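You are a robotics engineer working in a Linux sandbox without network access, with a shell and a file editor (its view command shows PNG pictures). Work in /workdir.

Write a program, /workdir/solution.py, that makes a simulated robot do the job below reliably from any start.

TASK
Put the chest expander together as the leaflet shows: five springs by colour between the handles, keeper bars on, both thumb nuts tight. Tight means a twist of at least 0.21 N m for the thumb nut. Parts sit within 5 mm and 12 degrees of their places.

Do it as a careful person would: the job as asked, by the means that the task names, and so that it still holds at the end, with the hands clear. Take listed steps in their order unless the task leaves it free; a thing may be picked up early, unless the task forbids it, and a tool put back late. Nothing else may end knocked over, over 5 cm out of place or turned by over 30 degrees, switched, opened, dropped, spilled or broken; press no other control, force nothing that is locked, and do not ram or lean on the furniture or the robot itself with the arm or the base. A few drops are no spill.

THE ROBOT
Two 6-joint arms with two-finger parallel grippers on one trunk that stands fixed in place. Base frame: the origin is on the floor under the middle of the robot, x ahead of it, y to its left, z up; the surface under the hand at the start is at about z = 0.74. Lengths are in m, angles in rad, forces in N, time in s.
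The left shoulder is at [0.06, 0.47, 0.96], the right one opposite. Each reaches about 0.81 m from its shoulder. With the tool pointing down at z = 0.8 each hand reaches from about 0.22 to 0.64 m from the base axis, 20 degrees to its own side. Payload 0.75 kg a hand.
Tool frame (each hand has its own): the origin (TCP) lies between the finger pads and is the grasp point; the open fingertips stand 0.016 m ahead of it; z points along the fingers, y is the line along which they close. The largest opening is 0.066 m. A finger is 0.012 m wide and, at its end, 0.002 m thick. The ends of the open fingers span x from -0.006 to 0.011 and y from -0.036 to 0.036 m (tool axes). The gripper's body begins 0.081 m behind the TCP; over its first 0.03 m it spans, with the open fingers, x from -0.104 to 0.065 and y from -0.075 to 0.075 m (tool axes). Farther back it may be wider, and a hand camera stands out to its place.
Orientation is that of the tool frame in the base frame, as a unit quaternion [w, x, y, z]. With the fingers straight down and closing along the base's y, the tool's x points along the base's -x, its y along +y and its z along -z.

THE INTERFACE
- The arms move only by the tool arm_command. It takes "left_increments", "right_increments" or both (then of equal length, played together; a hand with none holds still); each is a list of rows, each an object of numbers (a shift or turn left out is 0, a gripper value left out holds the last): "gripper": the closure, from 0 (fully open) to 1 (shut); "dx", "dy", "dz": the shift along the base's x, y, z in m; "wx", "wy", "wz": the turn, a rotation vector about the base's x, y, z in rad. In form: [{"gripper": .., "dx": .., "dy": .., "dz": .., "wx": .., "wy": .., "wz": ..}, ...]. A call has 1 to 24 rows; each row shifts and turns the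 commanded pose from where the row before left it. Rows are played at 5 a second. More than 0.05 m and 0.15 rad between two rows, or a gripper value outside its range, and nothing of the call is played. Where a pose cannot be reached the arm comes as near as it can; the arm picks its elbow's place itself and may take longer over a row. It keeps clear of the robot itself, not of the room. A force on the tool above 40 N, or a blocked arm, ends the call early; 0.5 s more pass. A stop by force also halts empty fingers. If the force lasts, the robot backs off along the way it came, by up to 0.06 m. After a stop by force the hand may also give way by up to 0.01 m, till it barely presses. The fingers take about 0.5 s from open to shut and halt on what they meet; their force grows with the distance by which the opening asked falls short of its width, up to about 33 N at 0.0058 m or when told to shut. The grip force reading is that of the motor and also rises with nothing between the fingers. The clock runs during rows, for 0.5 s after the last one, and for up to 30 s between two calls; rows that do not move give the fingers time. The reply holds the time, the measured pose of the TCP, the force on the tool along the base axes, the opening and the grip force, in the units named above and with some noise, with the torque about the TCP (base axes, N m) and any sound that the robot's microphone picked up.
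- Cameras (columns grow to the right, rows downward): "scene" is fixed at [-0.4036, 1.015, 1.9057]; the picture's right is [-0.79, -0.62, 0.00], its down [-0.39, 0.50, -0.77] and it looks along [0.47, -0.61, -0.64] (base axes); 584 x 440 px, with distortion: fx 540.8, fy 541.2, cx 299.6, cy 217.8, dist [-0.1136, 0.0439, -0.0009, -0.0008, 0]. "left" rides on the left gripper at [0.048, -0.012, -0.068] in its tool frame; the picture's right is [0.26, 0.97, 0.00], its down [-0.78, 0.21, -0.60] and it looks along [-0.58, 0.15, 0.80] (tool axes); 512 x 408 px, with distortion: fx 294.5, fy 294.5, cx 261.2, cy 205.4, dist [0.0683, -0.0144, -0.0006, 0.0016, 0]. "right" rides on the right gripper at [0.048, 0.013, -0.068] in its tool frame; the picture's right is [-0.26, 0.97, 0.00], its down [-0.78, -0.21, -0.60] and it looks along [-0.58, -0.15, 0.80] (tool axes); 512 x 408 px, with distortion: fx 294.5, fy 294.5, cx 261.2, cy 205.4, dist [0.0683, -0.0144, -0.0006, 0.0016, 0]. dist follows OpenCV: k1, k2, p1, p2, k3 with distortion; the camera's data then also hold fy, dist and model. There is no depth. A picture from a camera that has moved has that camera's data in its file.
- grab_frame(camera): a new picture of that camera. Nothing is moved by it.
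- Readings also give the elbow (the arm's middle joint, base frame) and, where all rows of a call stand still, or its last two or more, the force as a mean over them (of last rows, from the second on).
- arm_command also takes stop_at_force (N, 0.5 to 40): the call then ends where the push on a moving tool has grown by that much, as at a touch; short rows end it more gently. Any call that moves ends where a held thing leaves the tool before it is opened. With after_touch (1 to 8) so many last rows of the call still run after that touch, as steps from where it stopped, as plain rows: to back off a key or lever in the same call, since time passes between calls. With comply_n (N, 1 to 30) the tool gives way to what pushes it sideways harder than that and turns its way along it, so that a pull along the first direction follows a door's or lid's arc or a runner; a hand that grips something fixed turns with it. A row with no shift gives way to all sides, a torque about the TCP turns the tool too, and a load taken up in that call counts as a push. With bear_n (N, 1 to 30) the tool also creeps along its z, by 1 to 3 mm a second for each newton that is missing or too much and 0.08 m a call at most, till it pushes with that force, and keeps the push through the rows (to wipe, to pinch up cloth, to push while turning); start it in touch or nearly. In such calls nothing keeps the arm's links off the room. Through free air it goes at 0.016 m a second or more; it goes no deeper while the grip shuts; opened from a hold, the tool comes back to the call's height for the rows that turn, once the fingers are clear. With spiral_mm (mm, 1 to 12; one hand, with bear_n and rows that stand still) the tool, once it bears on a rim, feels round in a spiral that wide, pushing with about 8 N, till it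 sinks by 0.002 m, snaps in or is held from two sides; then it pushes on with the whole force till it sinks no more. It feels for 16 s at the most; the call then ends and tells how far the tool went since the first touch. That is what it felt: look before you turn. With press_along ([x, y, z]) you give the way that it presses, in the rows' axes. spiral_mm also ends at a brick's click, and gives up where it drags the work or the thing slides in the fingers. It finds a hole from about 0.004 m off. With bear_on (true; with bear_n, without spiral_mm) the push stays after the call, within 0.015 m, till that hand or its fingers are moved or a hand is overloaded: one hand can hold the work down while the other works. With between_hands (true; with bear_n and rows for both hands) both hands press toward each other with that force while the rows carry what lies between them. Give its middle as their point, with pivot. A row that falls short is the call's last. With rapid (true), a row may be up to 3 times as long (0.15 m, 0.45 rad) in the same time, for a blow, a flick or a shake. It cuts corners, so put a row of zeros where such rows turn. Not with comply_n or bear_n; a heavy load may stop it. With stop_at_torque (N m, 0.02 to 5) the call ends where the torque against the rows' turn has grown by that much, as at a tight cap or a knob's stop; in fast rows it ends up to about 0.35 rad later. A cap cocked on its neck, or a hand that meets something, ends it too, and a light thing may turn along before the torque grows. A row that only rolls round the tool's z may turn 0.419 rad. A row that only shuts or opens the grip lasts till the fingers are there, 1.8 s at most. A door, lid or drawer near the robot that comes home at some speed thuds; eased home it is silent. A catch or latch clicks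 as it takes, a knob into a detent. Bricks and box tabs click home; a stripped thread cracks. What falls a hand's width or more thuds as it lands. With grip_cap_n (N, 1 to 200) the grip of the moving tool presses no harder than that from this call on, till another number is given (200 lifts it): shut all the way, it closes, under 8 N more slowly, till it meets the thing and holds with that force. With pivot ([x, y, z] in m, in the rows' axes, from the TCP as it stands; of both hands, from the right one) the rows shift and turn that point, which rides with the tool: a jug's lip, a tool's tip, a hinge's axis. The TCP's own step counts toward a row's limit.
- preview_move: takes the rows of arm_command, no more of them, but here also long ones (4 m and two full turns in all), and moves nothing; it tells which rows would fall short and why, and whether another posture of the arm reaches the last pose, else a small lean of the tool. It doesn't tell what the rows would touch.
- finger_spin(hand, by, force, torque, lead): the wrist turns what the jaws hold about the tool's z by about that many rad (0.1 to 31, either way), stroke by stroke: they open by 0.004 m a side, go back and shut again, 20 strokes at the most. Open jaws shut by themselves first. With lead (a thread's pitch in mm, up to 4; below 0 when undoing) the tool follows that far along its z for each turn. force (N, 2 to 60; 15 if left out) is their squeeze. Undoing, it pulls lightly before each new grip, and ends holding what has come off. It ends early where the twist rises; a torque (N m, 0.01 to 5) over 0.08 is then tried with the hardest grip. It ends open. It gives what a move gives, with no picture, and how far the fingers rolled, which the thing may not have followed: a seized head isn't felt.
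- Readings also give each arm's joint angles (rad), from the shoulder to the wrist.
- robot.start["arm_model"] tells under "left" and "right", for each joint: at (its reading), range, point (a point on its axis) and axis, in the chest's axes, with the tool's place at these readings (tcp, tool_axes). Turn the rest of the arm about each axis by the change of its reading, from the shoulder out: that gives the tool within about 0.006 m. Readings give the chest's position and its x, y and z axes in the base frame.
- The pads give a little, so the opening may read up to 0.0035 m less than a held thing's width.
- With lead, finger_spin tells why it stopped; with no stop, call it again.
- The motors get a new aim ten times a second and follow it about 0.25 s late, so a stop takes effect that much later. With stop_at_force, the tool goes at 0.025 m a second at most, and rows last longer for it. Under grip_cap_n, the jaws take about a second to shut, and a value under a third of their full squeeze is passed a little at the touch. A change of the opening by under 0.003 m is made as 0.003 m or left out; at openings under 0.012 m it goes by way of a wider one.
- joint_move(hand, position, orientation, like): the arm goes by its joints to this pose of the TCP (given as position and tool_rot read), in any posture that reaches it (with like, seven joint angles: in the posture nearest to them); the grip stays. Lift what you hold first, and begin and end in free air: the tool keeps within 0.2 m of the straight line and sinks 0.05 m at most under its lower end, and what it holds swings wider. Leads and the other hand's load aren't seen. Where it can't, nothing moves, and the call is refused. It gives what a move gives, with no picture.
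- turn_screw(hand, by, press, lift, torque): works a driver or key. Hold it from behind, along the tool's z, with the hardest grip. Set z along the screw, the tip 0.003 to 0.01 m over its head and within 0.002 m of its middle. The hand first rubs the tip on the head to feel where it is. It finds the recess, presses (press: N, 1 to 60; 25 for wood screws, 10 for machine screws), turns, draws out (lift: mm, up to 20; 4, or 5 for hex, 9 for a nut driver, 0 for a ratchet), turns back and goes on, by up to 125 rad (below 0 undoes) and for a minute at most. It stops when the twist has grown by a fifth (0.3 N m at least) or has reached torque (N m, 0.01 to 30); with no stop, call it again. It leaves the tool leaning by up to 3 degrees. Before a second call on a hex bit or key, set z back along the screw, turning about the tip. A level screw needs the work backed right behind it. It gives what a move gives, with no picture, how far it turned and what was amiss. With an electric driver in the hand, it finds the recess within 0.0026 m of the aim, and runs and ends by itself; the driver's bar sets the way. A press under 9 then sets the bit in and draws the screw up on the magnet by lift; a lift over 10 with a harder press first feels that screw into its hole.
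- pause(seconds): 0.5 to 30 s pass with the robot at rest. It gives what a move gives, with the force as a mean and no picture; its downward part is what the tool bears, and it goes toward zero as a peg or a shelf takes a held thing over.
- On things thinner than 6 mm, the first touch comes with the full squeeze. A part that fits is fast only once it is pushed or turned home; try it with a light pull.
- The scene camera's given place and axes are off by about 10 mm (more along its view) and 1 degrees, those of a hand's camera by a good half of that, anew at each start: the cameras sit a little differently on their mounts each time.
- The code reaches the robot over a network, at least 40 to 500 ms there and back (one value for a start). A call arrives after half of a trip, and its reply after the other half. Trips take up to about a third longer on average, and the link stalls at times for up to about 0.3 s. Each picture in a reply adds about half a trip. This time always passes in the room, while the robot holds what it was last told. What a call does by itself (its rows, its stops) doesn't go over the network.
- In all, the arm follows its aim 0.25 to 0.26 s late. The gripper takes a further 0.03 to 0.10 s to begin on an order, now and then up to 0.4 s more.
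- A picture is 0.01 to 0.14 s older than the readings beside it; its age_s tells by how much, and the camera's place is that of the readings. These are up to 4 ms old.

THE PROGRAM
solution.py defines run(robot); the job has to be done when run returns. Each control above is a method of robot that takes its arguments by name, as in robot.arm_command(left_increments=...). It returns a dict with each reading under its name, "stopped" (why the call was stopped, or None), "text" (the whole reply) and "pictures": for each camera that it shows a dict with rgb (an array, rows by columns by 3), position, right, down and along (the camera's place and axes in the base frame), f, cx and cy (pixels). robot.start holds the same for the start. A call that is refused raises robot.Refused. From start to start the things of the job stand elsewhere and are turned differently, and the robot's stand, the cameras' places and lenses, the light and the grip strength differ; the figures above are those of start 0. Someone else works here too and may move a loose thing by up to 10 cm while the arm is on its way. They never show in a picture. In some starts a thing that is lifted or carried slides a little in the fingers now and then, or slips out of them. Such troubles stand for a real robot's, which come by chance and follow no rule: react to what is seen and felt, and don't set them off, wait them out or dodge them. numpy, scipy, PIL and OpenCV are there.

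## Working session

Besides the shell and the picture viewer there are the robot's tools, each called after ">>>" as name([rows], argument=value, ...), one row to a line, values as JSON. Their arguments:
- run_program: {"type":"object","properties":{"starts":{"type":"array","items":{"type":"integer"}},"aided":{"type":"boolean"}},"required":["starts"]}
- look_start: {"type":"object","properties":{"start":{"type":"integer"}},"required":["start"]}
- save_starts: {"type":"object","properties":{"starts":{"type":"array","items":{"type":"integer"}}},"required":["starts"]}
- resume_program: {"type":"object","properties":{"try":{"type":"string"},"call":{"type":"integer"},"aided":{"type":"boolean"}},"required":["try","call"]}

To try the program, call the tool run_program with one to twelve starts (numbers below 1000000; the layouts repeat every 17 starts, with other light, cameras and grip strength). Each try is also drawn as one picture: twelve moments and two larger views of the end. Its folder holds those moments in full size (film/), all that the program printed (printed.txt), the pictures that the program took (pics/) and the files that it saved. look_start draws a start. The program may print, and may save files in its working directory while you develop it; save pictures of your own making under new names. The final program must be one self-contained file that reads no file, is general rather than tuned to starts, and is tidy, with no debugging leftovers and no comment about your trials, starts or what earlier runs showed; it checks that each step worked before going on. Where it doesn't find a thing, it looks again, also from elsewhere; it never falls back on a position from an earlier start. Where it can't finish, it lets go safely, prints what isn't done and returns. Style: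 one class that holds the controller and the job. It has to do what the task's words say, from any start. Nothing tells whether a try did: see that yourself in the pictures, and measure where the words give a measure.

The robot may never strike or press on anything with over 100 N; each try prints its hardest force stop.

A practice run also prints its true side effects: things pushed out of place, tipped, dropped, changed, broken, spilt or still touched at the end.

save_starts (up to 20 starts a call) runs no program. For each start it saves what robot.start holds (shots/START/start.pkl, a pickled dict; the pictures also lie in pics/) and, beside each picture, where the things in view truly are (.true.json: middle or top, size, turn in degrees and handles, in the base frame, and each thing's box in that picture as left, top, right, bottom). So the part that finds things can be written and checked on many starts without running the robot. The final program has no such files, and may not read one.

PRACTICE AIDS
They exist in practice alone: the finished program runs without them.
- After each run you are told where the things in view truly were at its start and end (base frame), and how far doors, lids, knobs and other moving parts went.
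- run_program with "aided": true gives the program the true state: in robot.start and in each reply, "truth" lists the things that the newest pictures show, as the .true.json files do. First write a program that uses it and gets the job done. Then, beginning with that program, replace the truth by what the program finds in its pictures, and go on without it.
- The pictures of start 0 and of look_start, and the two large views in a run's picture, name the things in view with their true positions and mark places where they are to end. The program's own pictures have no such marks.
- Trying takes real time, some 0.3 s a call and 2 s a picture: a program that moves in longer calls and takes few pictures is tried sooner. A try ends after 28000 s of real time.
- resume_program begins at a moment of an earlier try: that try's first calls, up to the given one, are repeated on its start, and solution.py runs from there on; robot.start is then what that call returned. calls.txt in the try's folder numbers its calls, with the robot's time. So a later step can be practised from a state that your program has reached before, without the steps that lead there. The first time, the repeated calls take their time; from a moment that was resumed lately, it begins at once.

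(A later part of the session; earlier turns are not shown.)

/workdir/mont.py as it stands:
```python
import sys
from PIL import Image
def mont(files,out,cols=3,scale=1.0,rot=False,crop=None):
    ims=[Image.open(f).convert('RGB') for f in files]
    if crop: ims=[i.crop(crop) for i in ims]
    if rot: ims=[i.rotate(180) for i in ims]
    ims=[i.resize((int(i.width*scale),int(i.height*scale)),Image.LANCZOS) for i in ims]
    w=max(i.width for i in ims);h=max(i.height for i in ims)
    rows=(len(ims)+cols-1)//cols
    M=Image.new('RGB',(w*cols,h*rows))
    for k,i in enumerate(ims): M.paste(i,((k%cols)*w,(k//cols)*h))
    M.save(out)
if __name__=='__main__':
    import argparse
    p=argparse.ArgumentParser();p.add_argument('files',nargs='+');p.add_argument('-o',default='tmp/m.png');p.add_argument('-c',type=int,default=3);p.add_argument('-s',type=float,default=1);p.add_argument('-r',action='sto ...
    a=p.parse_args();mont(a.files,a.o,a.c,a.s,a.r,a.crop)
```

```bash
cd /workdir && grep -n "" runs/028_start231/log.txt | sed -n '/^[0-9]*:MARK 6[0-9][0-9]/,$p' | cut -c1-170 | head -70; cat t40.py
```

```text
252:MARK 600 600 t 762.1
253:STEP t 762 wall 596
254:Next: spring 5 (yellow spring)
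255:   L603 r ok *ye87/0/0 ke92/0/1
256:   L606 r ok *ye88/0/1
257:612 gripped yellow spring 12.8 [ 1.1 -0.   0.4 -0.1  0.3  0. ]
258:   L618 r ok *ha95/0/1 bl77/0/1 bl77/0/1 ye85/0/0 *ye75/0/1
259:618 held yellow spring 12.8 [-0.4  0.  -1.2  0.3  0.4  0. ]
260:   L620 l ok *ha73/0/0 *ha88/0/1 re78/0/0 bl81/0/0 bl77/0/0 ye85/0/1 *ye71/0/1
261:620 high yellow spring [ 0.5 -1.8 63.9  0.4 -1.8 68.5] [-0.3  0.  -1.2  0.2  0.3 -0. ]
262:   L623 r ok *ha75/0/2 re85/1/2 bl74/0/0 bl93/1/1 *ye85/0/1
263:623 held yellow spring 12.8 [-0.3  0.  -1.3  0.1  0.4  0. ]
264:   L625 l ok *ha70/0/0 *ha88/0/1 re73/0/2 bl81/0/0 bl79/0/3 ye86/0/1 *ye87/0/1
265:625 over yellow spring [-3.3 -0.4 33.2 -1.8 -0.4 32.9] [-0.4  0.  -1.2  0.2  0.4  0. ]
266:   L630 r ok *ha72/0/1 ha81/0/0 re84/0/2 bl100/0/1 bl88/1/3 *ye86/0/1
267:630 held yellow spring 12.8 [-0.3  0.1 -1.2  0.2  0.4  0. ]
268:   L632 l ok *ha76/0/0 *ha89/0/1 re74/0/1 bl82/0/0 bl82/0/3 ye86/0/0 *ye86/0/2
269:632 hover yellow spring [-0.3 -0.3 15.5 -0.6 -0.3 15. ] [-0.4  0.1 -1.2  0.3  0.4 -0. ]
270:633 lowered yellow spring [1.7 0.4 6.1 0.6 0.4 5.4] [-5.3, -4.3, 2.9]
271:634 lowered yellow spring [1.6 0.7 5.7 1.4 0.7 4.3] [4.6, 5.0, 0.2]
272:635 lowered yellow spring [1.6 0.7 5.7 1.4 0.7 4.3] [1.3, 1.8, 0.5]
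273:636 lowered yellow spring [1.7 0.1 3.6 1.  0.1 2.3] [6.3, 7.3, -0.5]
274:   L638 r ok *ha84/0/2 ha80/0/0 re89/0/1 bl88/0/1 *ye90/0/1
275:638 held yellow spring 12.8 [-0.4  0.2 -1.3  0.5  0.8  0. ]
276:   L640 l ok *ha75/0/0 *ha87/0/1 re78/0/0 bl83/0/0 bl79/0/1 ye86/0/0 *ye84/0/1
277:640 down yellow spring [ 2.  -0.3  2.5  0.8 -0.3  2.4] [-0.4  0.2 -1.3  0.6  0.7 -0.1]
278:   L646 r ok *ha75/0/0 *ha76/0/0 re75/0/1 bl81/0/1 ye86/0/0 *ye88/0/2
279:646 sits yellow spring [  0.6  -1.4   0.   -0.4   0.6 179.9] True 0.4
280:MARK 646 646 t 820.2
281:STEP t 820 wall 658
282:Next: the left keeper bar
283:   L649 l ok *ha74/0/0 *ha88/0/1 *re79/0/0 *bl85/0/0 *bl79/0/1 *ye87/0/0 *ye77/0/2
284:   L653 r ok *ha86/0/1 *ha71/0/0 *re67/0/1 *bl85/0/0 *bl80/0/1 *ye85/0/1 *ye79/0/0
285:653 inspected keeper bar [np.True_, np.True_, np.True_, np.True_, np.True_]
286:   L656 l ok *ke98/0/2
287:   L659 l ok *ke92/2/2
288:667 gripped keeper bar 19.0 [ 0.   0.6  0.  -0.3  0.1  0. ]
289:  STOP 671 stopped in row 6 (left hand): the held thing left the tool; the commanded pose is now the measured one
290:Trouble: stopped in row 6 (left hand): the held thing left the tool; the commanded pose is now the measured one
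291:MARK 671 671 t 855.5
292:STEP t 856 wall 687
293:   L679 l FAIL pa91/0/1 ha92/0/1 *ke--
294:   L681 l FAIL pa94/0/1 ha91/0/1 *ke--
295:   L684 l FAIL pa96/0/1 ha90/0/2 bl97/0/1 ye92/0/1 *ke--
296:   L687 l ok pa97/0/1 *ke69/n/0 th96/0/0
297:Next: fetching the left keeper bar
298:Trouble: a keeper bar is out of reach
299:MARK 687 687 t 879.7
300:STEP t 880 wall 705
301:   L690 l FAIL *ke--
302:   L693 l FAIL *ke--
303:   L696 l ok pa97/0/0 *ke71/n/0 th93/0/0
304:Next: fetching the left keeper bar
305:Trouble: a keeper bar is out of reach
306:MARK 696 696 t 894.5
307:STEP t 894 wall 717
308:Next: fetching the left keeper bar
309:Trouble: a keeper bar is out of reach
310:MARK 696 696 t 894.5
311:STEP t 894 wall 718
312:Next: fetching the left keeper bar
313:Trouble: a keeper bar is out of reach
314:MARK 696 696 t 894.5
315:STEP t 894 wall 718
316:   L699 l FAIL *ke--
317:   L702 l FAIL *ke--
318:   L705 l ok pa97/0/0 *ke72/n/0 th90/0/0
319:Next: fetching the left keeper bar
320:Trouble: a keeper bar is out of reach
321:MARK 705 705 t 910.1
from dev import *
import dev
dev.print=lambda *a: None
for run,n,k in ((210,1392,1),(205,1070,0),(209,967,0),(210,979,0),(211,940,0)):
    s,v=load(f'runs/027_start{run}',n); nut=s.nuts[k]; s.forget(nut,None)
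    s.note=lambda view,part,fit,lead: builtins.print('    ',round(part.model.angle,1),round(float(lead),2),fit and np.round([fit.support,fit.likeness,fit.tint,fit.share],2)) if lead>2 or part.model.angle in(0,np.pi) else 0
    Expander.study(s,v,[nut]); builtins.print(run,n,nut.model.angle,nut.pose is not None and six(inverse(s.seat(nut))@nut.pose))
s=Dev(SimpleNamespace(start=pickle.load(open('runs/027_start205/start.pkl','rb'))))
for arm in s.arms:
    builtins.print([s.reach(arm,downward((0.36, arm.side * y, 1.05), np.pi + arm.side * swing)) is not None for swing, y in ((0, 0.35), (0.8, 0.35), (-0.8, 0.3), (0, 0.15), (0.8, 0.45), (-0.4, 0.5), (1.4, 0.25))])
```

```bash
cd /workdir && python3 mont.py runs/028_start231/L0679.jpg runs/028_start231/L0681.jpg runs/028_start231/L0684.jpg runs/028_start231/L0687.jpg -c 2 -s 1.5
```

```text
(no output)
```

View /workdir/tmp/m.png

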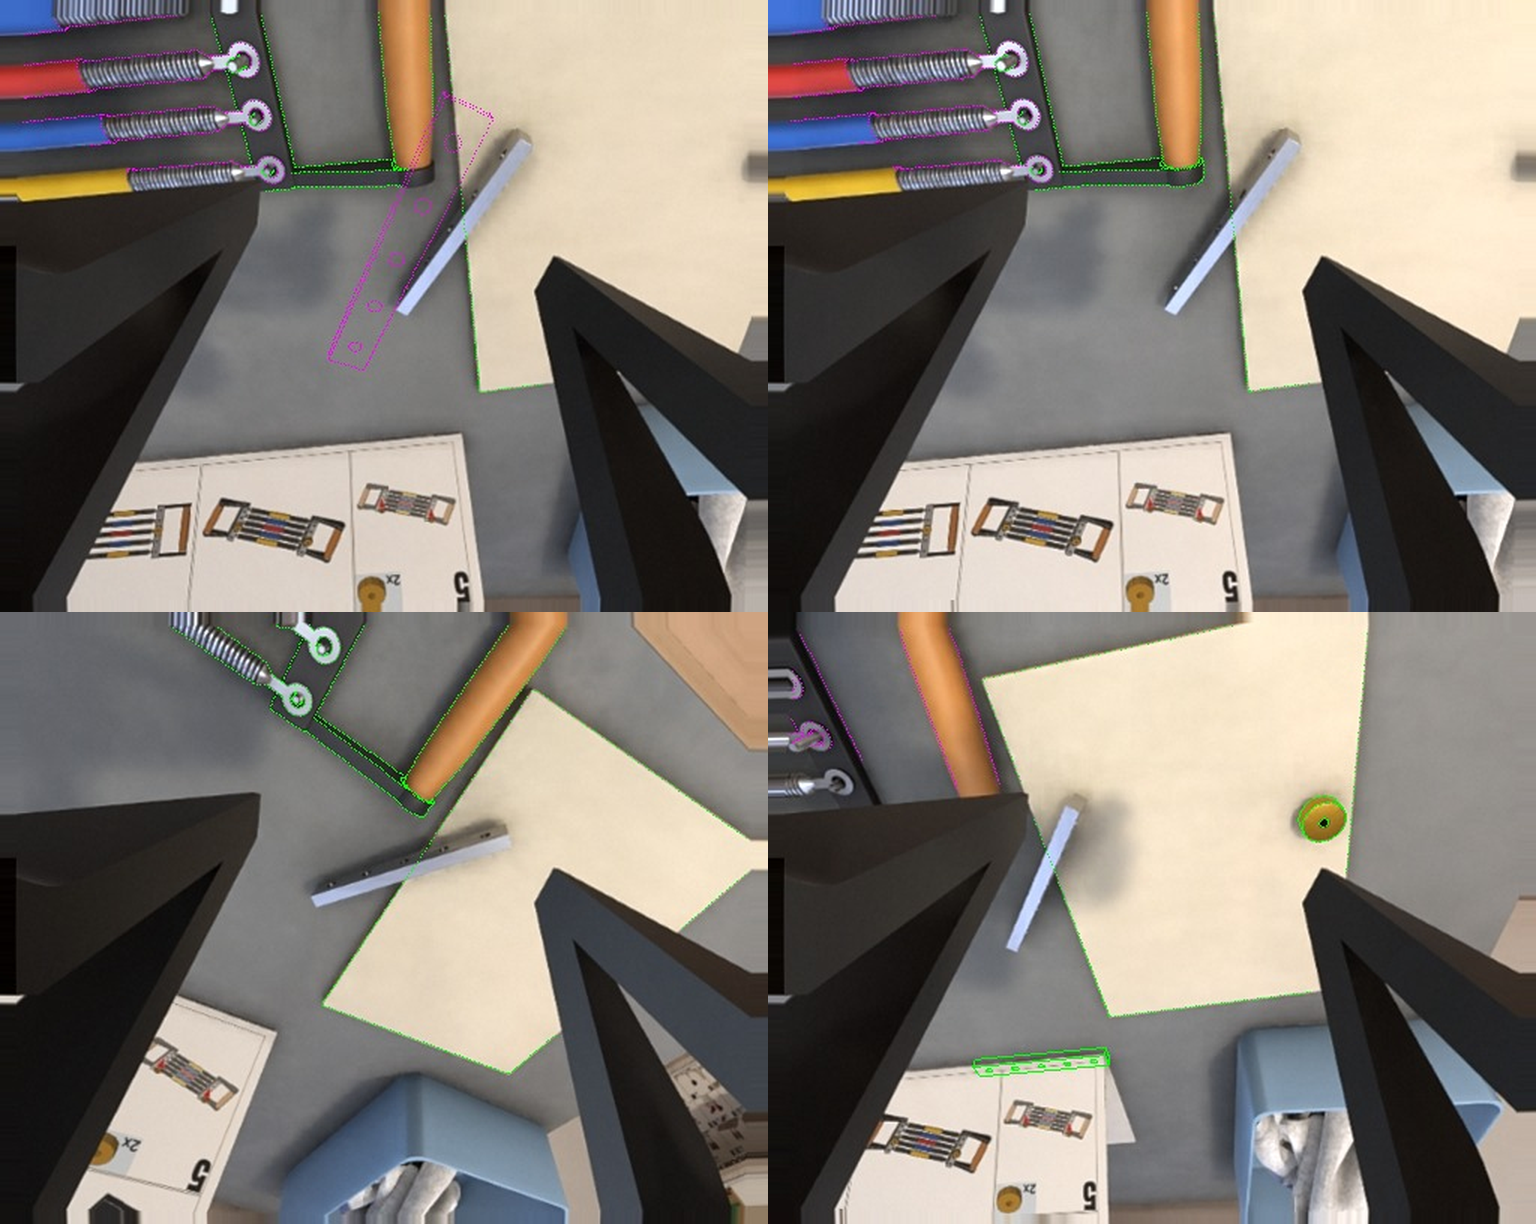

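```bash
cd /workdir && grep -oh "\*ke[0-9]*/n/" runs/02[2478]_*/log.txt | sed 's/[^0-9]//g' | sort -n | uniq -c | tr '\n' ';'; echo; grep -oh "\*th[0-9]*/n/" runs/02[78]_*/log.txt | sed 's/[^0-9]//g' | sort -n | uniq -c | tr '\n' ';'; echo; grep -oh "\*ha[0-9]*/n/" runs/02[78]_*/log.txt | sed 's/[^0-9]//g' | sort -n | uniq -c | tr '\n' ';'; echo; for r in 224 227 232 235; do grep -n -B14 -A8 "does not lie" runs/028_start$r/log.txt | cut -c1-150 | grep -v "held\|STEP\|MARK"; echo; done
```

```text
      1 69;      2 71;      1 72;      2 85;      1 88;      1 93;      6 95;     10 96;     29 97;     31 98;      6 99;
      1 79;      1 84;      1 85;      1 86;      2 87;      1 88;      1 91;      2 92;      2 93;      2 94;      6 95;      6 96;      7 97;     11 98;      9 99;      5 100;
      1 80;      1 82;      1 84;      1 85;      2 86;      2 87;      3 88;      3 89;      4 90;     10 91;      8 92;      9 93;      7 94;      1 95;
277-590 hover keeper bar [ 0.1 -2.5 24.6  0.1 -2.2 24.5] [ 0.6 -0.5  1.7 -2.2 -0.1 -0.1]
278-   L594 l ok *ha-- bl78/0/2 *ke93/1/4
280-   L596 r ok *ha87/0/0 *ha-- bl79/0/0 bl77/0/0 ye82/0/0 ye73/0/0 *ke75/1/3
281-596 hover keeper bar [-0.5  0.8 25.2 -0.5  0.7 25.1] [ 0.6 -0.5  0.8 -2.1 -0.2 -0.1]
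282-599 lowered keeper bar [-0.  -1.5 14.3 -0.  -1.6 14.4] [-1.7, 2.6, 3.3]
283-600 lowered keeper bar [ 0.2 -0.1  6.6  0.2 -0.2  6.8] [-4.7, 7.2, 3.1]
284-601 lowered keeper bar [-0.9 -0.1  1.2 -0.9 -0.3  1.2] [-0.8, 2.0, 2.9]
285-   L603 l ok *ha80/0/2 re72/0/3 bl85/0/1 *ke94/0/3
287-   L605 r ok *ha87/0/0 *ha74/0/1 bl80/1/1 bl79/0/1 ye85/0/1 *ke71/0/1
288-605 down keeper bar [-1.5 -0.7  2.5 -1.5 -1.3  2.6] [ 1.1 -0.5 -0.7 -2.5 -0.3 -0. ]
289-   L611 l ok *ha-- *ha81/0/1 bl81/0/1 *ke96/0/1
290-611 sits keeper bar [ 0.8 -1.6  3.6 -0.9  1.3 -0.3] False 2.7
291:Trouble: it does not lie on its pegs
294-Next: the left keeper bar
295-616 rejected keeper bar False 2 1.6 0.95 0.98
296-   L616 l ok *ha66/0/1 *ha93/0/2 *re-- *bl68/0/2 *bl-- *ye72/0/0 *ye--
297-   L619 r ok *ha88/0/1 *ha78/0/0 *re75/0/3 *bl80/0/0 *bl78/0/1 *ye66/1/3 *ye84/0/1
298-619 inspected keeper bar [np.False_, np.True_, np.True_, np.True_, np.True_]
299-Trouble: a spring is off its pegs

339-761 over keeper bar [-0.8  2.  37.  -0.8  2.1 36.8] [ 0.2 -0.3  5.4 -0.1  0.4 -0.1]
340-   L766 l ok *ha92/0/2 bl73/0/1 *ke96/1/3
342-   L768 r ok *ha87/0/2 *ha-- re75/0/0 bl75/0/0 bl80/0/0 ye83/0/0 ye80/0/1 *ke81/1/3
343-768 hover keeper bar [-0.5 -0.2 23.7 -0.5 -0.3 23.7] [-0.2 -0.3  4.7 -0.2  0.3 -0. ]
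344-769 lowered keeper bar [-1.  -0.3 13.7 -1.  -0.4 14. ] [-9.3, 6.6, 1.9]
345-770 lowered keeper bar [-0.3 -0.8  6.9 -0.3 -0.9  7.2] [-6.6, 4.3, 2.5]
346-771 lowered keeper bar [-0.6 -1.   1.4 -0.6 -0.8  1.6] [-10.3, 7.3, 3.6]
347-   L773 l ok *ha93/0/3 bl74/0/1 *ke96/0/3
349-   L775 r ok *ha88/0/1 *ha-- re81/0/0 bl88/0/1 bl81/0/0 ye93/0/0 ye81/0/0 *ke82/0/2
350-775 down keeper bar [-0.2 -0.3  1.9 -0.2  0.   1.6] [ 0.4 -0.3  3.2 -0.2 -0.   0. ]
351-   L781 l ok *ha-- *ha91/1/3 re75/0/1 ye80/0/1 *ke98/0/3
352-781 sits keeper bar [  1.   -1.2   2.7   6.6  -0.4 179.7] False 1.6
353:Trouble: it does not lie on its pegs
356-   L784 l ok pa100/0/1 ha79/1/2 *ke88/n/0
357-Next: the left keeper bar
358-   L789 l ok *ha71/0/1 *ha93/0/2 *re72/0/3 *bl74/0/1 *bl-- *ye77/0/1 *ye70/0/1 ke93/0/2
359-   L792 r ok *ha88/0/1 *ha74/0/2 *re82/0/0 *bl80/0/1 *bl77/0/0 *ye92/0/0 *ye85/0/0
360-792 inspected keeper bar [np.True_, np.True_, np.True_, np.True_, np.True_]

274-   L617 r ok *ha81/0/2 *ha64/0/0 re75/0/1 bl80/0/0 bl78/0/1 ye84/0/0 ye77/0/1 *ke63/0/1
275-617 hover keeper bar [ 0.6 -0.4 22.4  0.6 -0.4 22.6] [ 0.4 -0.3  0.8 -1.3  0.  -0.1]
276-618 lowered keeper bar [ 1.  -0.6 21.3  1.  -0.8 21.6] [-7.5, 6.8, 10.6]
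277-621 lowered keeper bar [ 2.  -1.5 22.1  2.  -1.5 22.5] [-8.1, 6.8, 10.0]
278-623 lowered keeper bar [-0.5 -0.4 14.4 -0.5 -0.6 13.8] [-5.7, 4.8, 2.9]
279-624 lowered keeper bar [ 0.5 -0.1  8.4  0.5 -0.2  8.8] [4.4, -1.9, -1.1]
280-625 lowered keeper bar [-0.8 -2.1  3.4 -0.8 -2.   3.6] [-6.0, 4.7, 1.9]
281-   L627 l ok *ha82/0/4 *ke96/0/1
283-   L629 r ok *ha82/0/2 *ha-- re80/0/0 bl81/0/0 bl79/0/1 ye89/0/0 ye86/0/0 *ke80/0/2
284-629 down keeper bar [-1.9 -1.8  3.5 -1.9 -1.5  3.4] [ 0.3 -0.4  0.9 -1.7  0.  -0.1]
285-   L635 l ok *ha-- *ha88/0/2 re72/0/2 bl74/0/1 ye84/0/0 *ke98/0/1
286-635 sits keeper bar [ 1.9 -1.4  2.9 -0.5  0.7  0.2] False 1.3
287:Trouble: it does not lie on its pegs
290-Next: the left keeper bar
291-   L642 l ok *ha66/0/1 *ha92/0/1 *re69/1/2 *bl70/0/1 *bl65/0/0 *ye79/0/1 *ye71/1/2 ke94/1/4
292-   L646 r ok *ha85/0/1 *ha69/0/0 *re82/0/3 *bl83/0/0 *bl79/0/0 *ye93/0/0 *ye84/0/3
293-646 inspected keeper bar [np.True_, np.True_, np.True_, np.True_, np.True_]

281-605 hover keeper bar [ 1.1  1.3 23.4  1.1  1.4 23.2] [ 0.2 -0.1 -0.5 -0.4 -0.1 -0.1]
282-   L610 l ok *ha92/0/1 *ke88/0/0
284-   L612 r ok *ha87/0/0 *ha79/0/0 re78/0/0 bl81/0/0 bl82/0/0 ye84/0/0 ye82/0/0 *ke83/0/1
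285-612 hover keeper bar [-0.   0.1 24.  -0.   0.5 24.2] [ 0.1 -0.1 -0.5 -0.5 -0.1 -0.1]
286-613 lowered keeper bar [ 0.5 -0.8 14.9  0.5 -0.5 15.1] [-3.2, 2.5, 2.1]
287-614 lowered keeper bar [ 0.6 -1.1  9.5  0.6 -1.1  9.7] [-3.2, 3.1, 2.5]
288-615 lowered keeper bar [ 0.8 -0.4  4.   0.8 -0.7  4.2] [-2.6, 0.6, 2.3]
289-   L617 l ok *ha92/0/1 *ke96/0/4
291-   L619 r ok *ha87/0/1 *ha71/0/0 re84/0/0 bl82/0/0 bl82/0/0 ye86/0/0 ye86/0/0 *ke87/0/1
292-619 down keeper bar [ 0.1  0.2  2.7  0.1 -0.2  3. ] [ 0.1 -0.5 -0.4 -2.3 -0.2 -0.1]
293-   L625 l ok *ha-- *ha76/1/5 bl73/0/3 ye86/0/1 *ke97/0/1
294-625 sits keeper bar [   2.3   -2.3    4.1   -2.9   -0.6 -179.9] False 2.6
295:Trouble: it does not lie on its pegs
298-   L628 l ok pa100/0/1 ha87/0/3 *ke85/n/0
299-Next: the left keeper bar
300-   L633 l ok *ha70/0/1 *ha96/0/2 *re65/1/2 *bl64/0/1 *bl-- *ye78/1/2 *ye76/0/2 ke93/0/3
301-   L636 r ok *ha87/0/1 *ha75/0/1 *re88/0/2 *bl87/0/0 *bl76/0/1 *ye89/0/2 *ye84/0/1
302-636 inspected keeper bar [np.True_, np.True_, np.True_, np.True_, np.True_]
```

```bash
cd /workdir && sed -n 291,345p runs/028_start224/log.txt | cut -c1-150 | grep -v "STEP\|MARK"; sed -n 360,385p runs/028_start227/log.txt | cut -c1-150 | grep -v "STEP\|MARK"; python3 mont.py runs/028_start224/L0611.jpg runs/028_start224/L0616.jpg runs/028_start227/L0781.jpg runs/028_start227/L0789.jpg runs/028_start235/L0625.jpg runs/028_start235/L0633.jpg -c 2 -s 1.5 --crop 0 0 512 300
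```

```text
Trouble: it does not lie on its pegs
Next: the left keeper bar
616 rejected keeper bar False 2 1.6 0.95 0.98
   L616 l ok *ha66/0/1 *ha93/0/2 *re-- *bl68/0/2 *bl-- *ye72/0/0 *ye--
   L619 r ok *ha88/0/1 *ha78/0/0 *re75/0/3 *bl80/0/0 *bl78/0/1 *ye66/1/3 *ye84/0/1
619 inspected keeper bar [np.False_, np.True_, np.True_, np.True_, np.True_]
Trouble: a spring is off its pegs
   L623 l ok pa99/0/0 ha78/0/2 *ke85/n/0
Next: the second handle
   L629 r ok *ha93/0/1 re96/0/3 bl95/0/1 th97/0/2
   L632 r ok *ha97/0/2 th94/0/1
637 gripped handle 24.5 [-0.1 -0.   0.5 -0.1  0.1  0.2]
   L640 r ok *ha93/0/1
640 held handle 24.5 [ 0.3  0.4 -0.8  1.1  0.2 -0. ]
   L642 l ok *ha68/0/2 *ha90/0/2 ye78/1/3 ke95/0/3
647 laid handle [ 0.  -0.2  2.3 -0.2 -0.2 -0. ] [3.6, 1.5, -2.9]
   L653 r ok *ha95/0/1 re93/0/3 bl88/0/1 th97/0/1
653 lies handle [-0.9  1.2 -0.   0.  -0.   0.2]
Next: the left keeper bar
   L656 l ok *ha69/0/3 *ha90/0/1 *re-- *bl-- *bl66/1/1 *ye79/1/2 *ye67/0/2 ke94/0/1
   L661 r ok *ha88/0/1 *ha75/0/2 *re83/0/2 *bl88/0/1 *bl77/0/2 *ye85/0/2 *ye85/0/1
661 inspected keeper bar [np.True_, np.True_, np.True_, np.True_, np.True_]
Next: the right keeper bar
   L664 r ok *ke100/0/2
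   L667 r ok *ke100/0/3
672 gripped keeper bar 19.0 [ 0.8  0.4  1.5 -0.4  0.2 -0.3]
   L678 r ok *ha97/0/3 bl75/0/1 *ke94/0/2
678 held keeper bar 19.0 [-0.5  0.2 -1.8  0.8 -0.4  0.2]
   L680 l ok *ha65/0/1 *ha94/0/1 ye74/0/1 *ke71/0/3
680 high keeper bar [-0.9  1.5 77.7 -0.9  1.3 77.8] [-0.6  0.2 -1.5  0.9 -0.5  0.2]
   L683 r ok *ha94/0/1 re76/1/2 bl74/0/0 *ke94/0/1
683 held keeper bar 19.0 [-0.6  0.2 -1.7  0.9 -0.4  0.2]
   L685 l ok *ha-- *ha94/0/1 ye77/0/0 *ke69/0/1
685 over keeper bar [-0.8 -0.6 38.7 -0.8 -0.6 38.6] [-0.6  0.3 -1.6  1.  -0.4  0.2]
   L689 r ok *ha90/0/2 re82/0/2 bl80/0/1 *ke94/0/0
689 held keeper bar 19.0 [-0.6  0.2 -1.7  1.  -0.4  0.2]
   L691 l ok *ha64/0/2 *ha95/0/1 ye72/0/0 *ke77/0/1
691 hover keeper bar [-0.1 -1.2 22.6 -0.1 -0.9 22.9] [-0.6  0.3 -1.6  1.  -0.4  0.2]
695 lowered keeper bar [ 1.3  2.  20.9  1.3  2.3 21.5] [-5.9, -6.7, 15.6]
699 lowered keeper bar [ 0.3  0.2 15.1  0.3  0.3 15.4] [0.1, 0.2, 3.6]
700 lowered keeper bar [ 0.1 -0.1  9.2  0.1  0.1  9.4] [-2.7, -2.6, 2.1]
701 lowered keeper bar [0.4 0.2 3.9 0.4 0.3 4.2] [-0.1, 0.9, 4.0]
   L703 r ok *ha83/0/1 re83/0/1 bl75/0/1 *ke89/0/0
703 held keeper bar 19.0 [-0.6  0.2 -1.7  0.9 -0.4  0.2]
   L705 l ok *ha-- *ha92/0/0 ye86/0/0 *ke74/0/1
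705 down keeper bar [0.2 0.3 3.8 0.2 0.2 4. ] [-0.6  0.3 -1.6  1.1 -0.4  0.2]
   L711 r ok *ha82/0/1 *ha-- re79/0/2 bl78/0/3 *ke96/0/1 th95/0/1
792 inspected keeper bar [np.True_, np.True_, np.True_, np.True_, np.True_]
Next: the right keeper bar
   L795 r ok *ke100/0/2 th93/0/0
   L798 r ok *ke82/0/2 th95/0/0
807 gripped keeper bar 19.1 [ 0.9  0.4 -0.9 -0.4  0.7  0.1]
   L813 r ok *ha84/0/1 re80/0/1 bl85/0/0 *ke94/0/1
813 held keeper bar 19.1 [-0.7 -0.2  0.5 -0.1 -0.6  0.1]
   L815 l ok *ha68/0/1 *ha94/0/2 ye78/0/1 *ke67/0/1
815 high keeper bar [-4.2  1.7 71.8 -4.2  1.9 71.4] [-0.7 -0.1  0.5  0.2 -0.7  0.1]
   L818 r ok *ha88/0/2 re74/0/3 bl76/0/2 bl78/0/1 *ke94/0/1
818 held keeper bar 19.1 [-0.7 -0.1  0.5  0.  -0.7  0.1]
   L820 l ok *ha63/0/0 *ha93/0/0 ye74/0/0 ye73/0/0 *ke74/0/1
820 over keeper bar [ 0.8  0.7 38.5  0.8  1.1 38.6] [-0.7 -0.1  0.4  0.1 -0.6  0.1]
   L826 r ok *ha86/0/1 re74/1/1 bl74/1/1 *ke96/0/1
826 held keeper bar 19.1 [-0.6 -0.1  0.4  0.  -0.6  0.1]
   L828 l ok *ha-- *ha93/0/2 ye74/0/0 *ke75/0/0
828 hover keeper bar [-0.7  0.4 23.9 -0.7  0.7 23.7] [-0.6 -0.1  0.4  0.  -0.6  0.1]
835 lowered keeper bar [ 1.6  0.8 20.2  1.6  0.8 20.7] [-8.6, -8.8, 6.3]
840 lowered keeper bar [ 1.9  1.6 20.3  1.9  1.6 20.6] [-3.1, -5.0, 6.6]
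844 lowered keeper bar [ 0.3  0.9 19.8  0.2  0.8 20.5] [7.2, 7.3, 5.6]
847 lowered keeper bar [ 0.9  1.5 14.7  0.9  1.5 14.8] [-0.9, -0.9, 2.3]
848 lowered keeper bar [0.6 0.2 8.  0.6 0.1 7.7] [-11.5, -10.5, 1.8]
849 lowered keeper bar [-0.8  0.2  0.7 -0.8  0.2  0.6] [9.3, 9.3, -1.6]
   L851 r ok *ha90/0/2 *ke93/0/0
```

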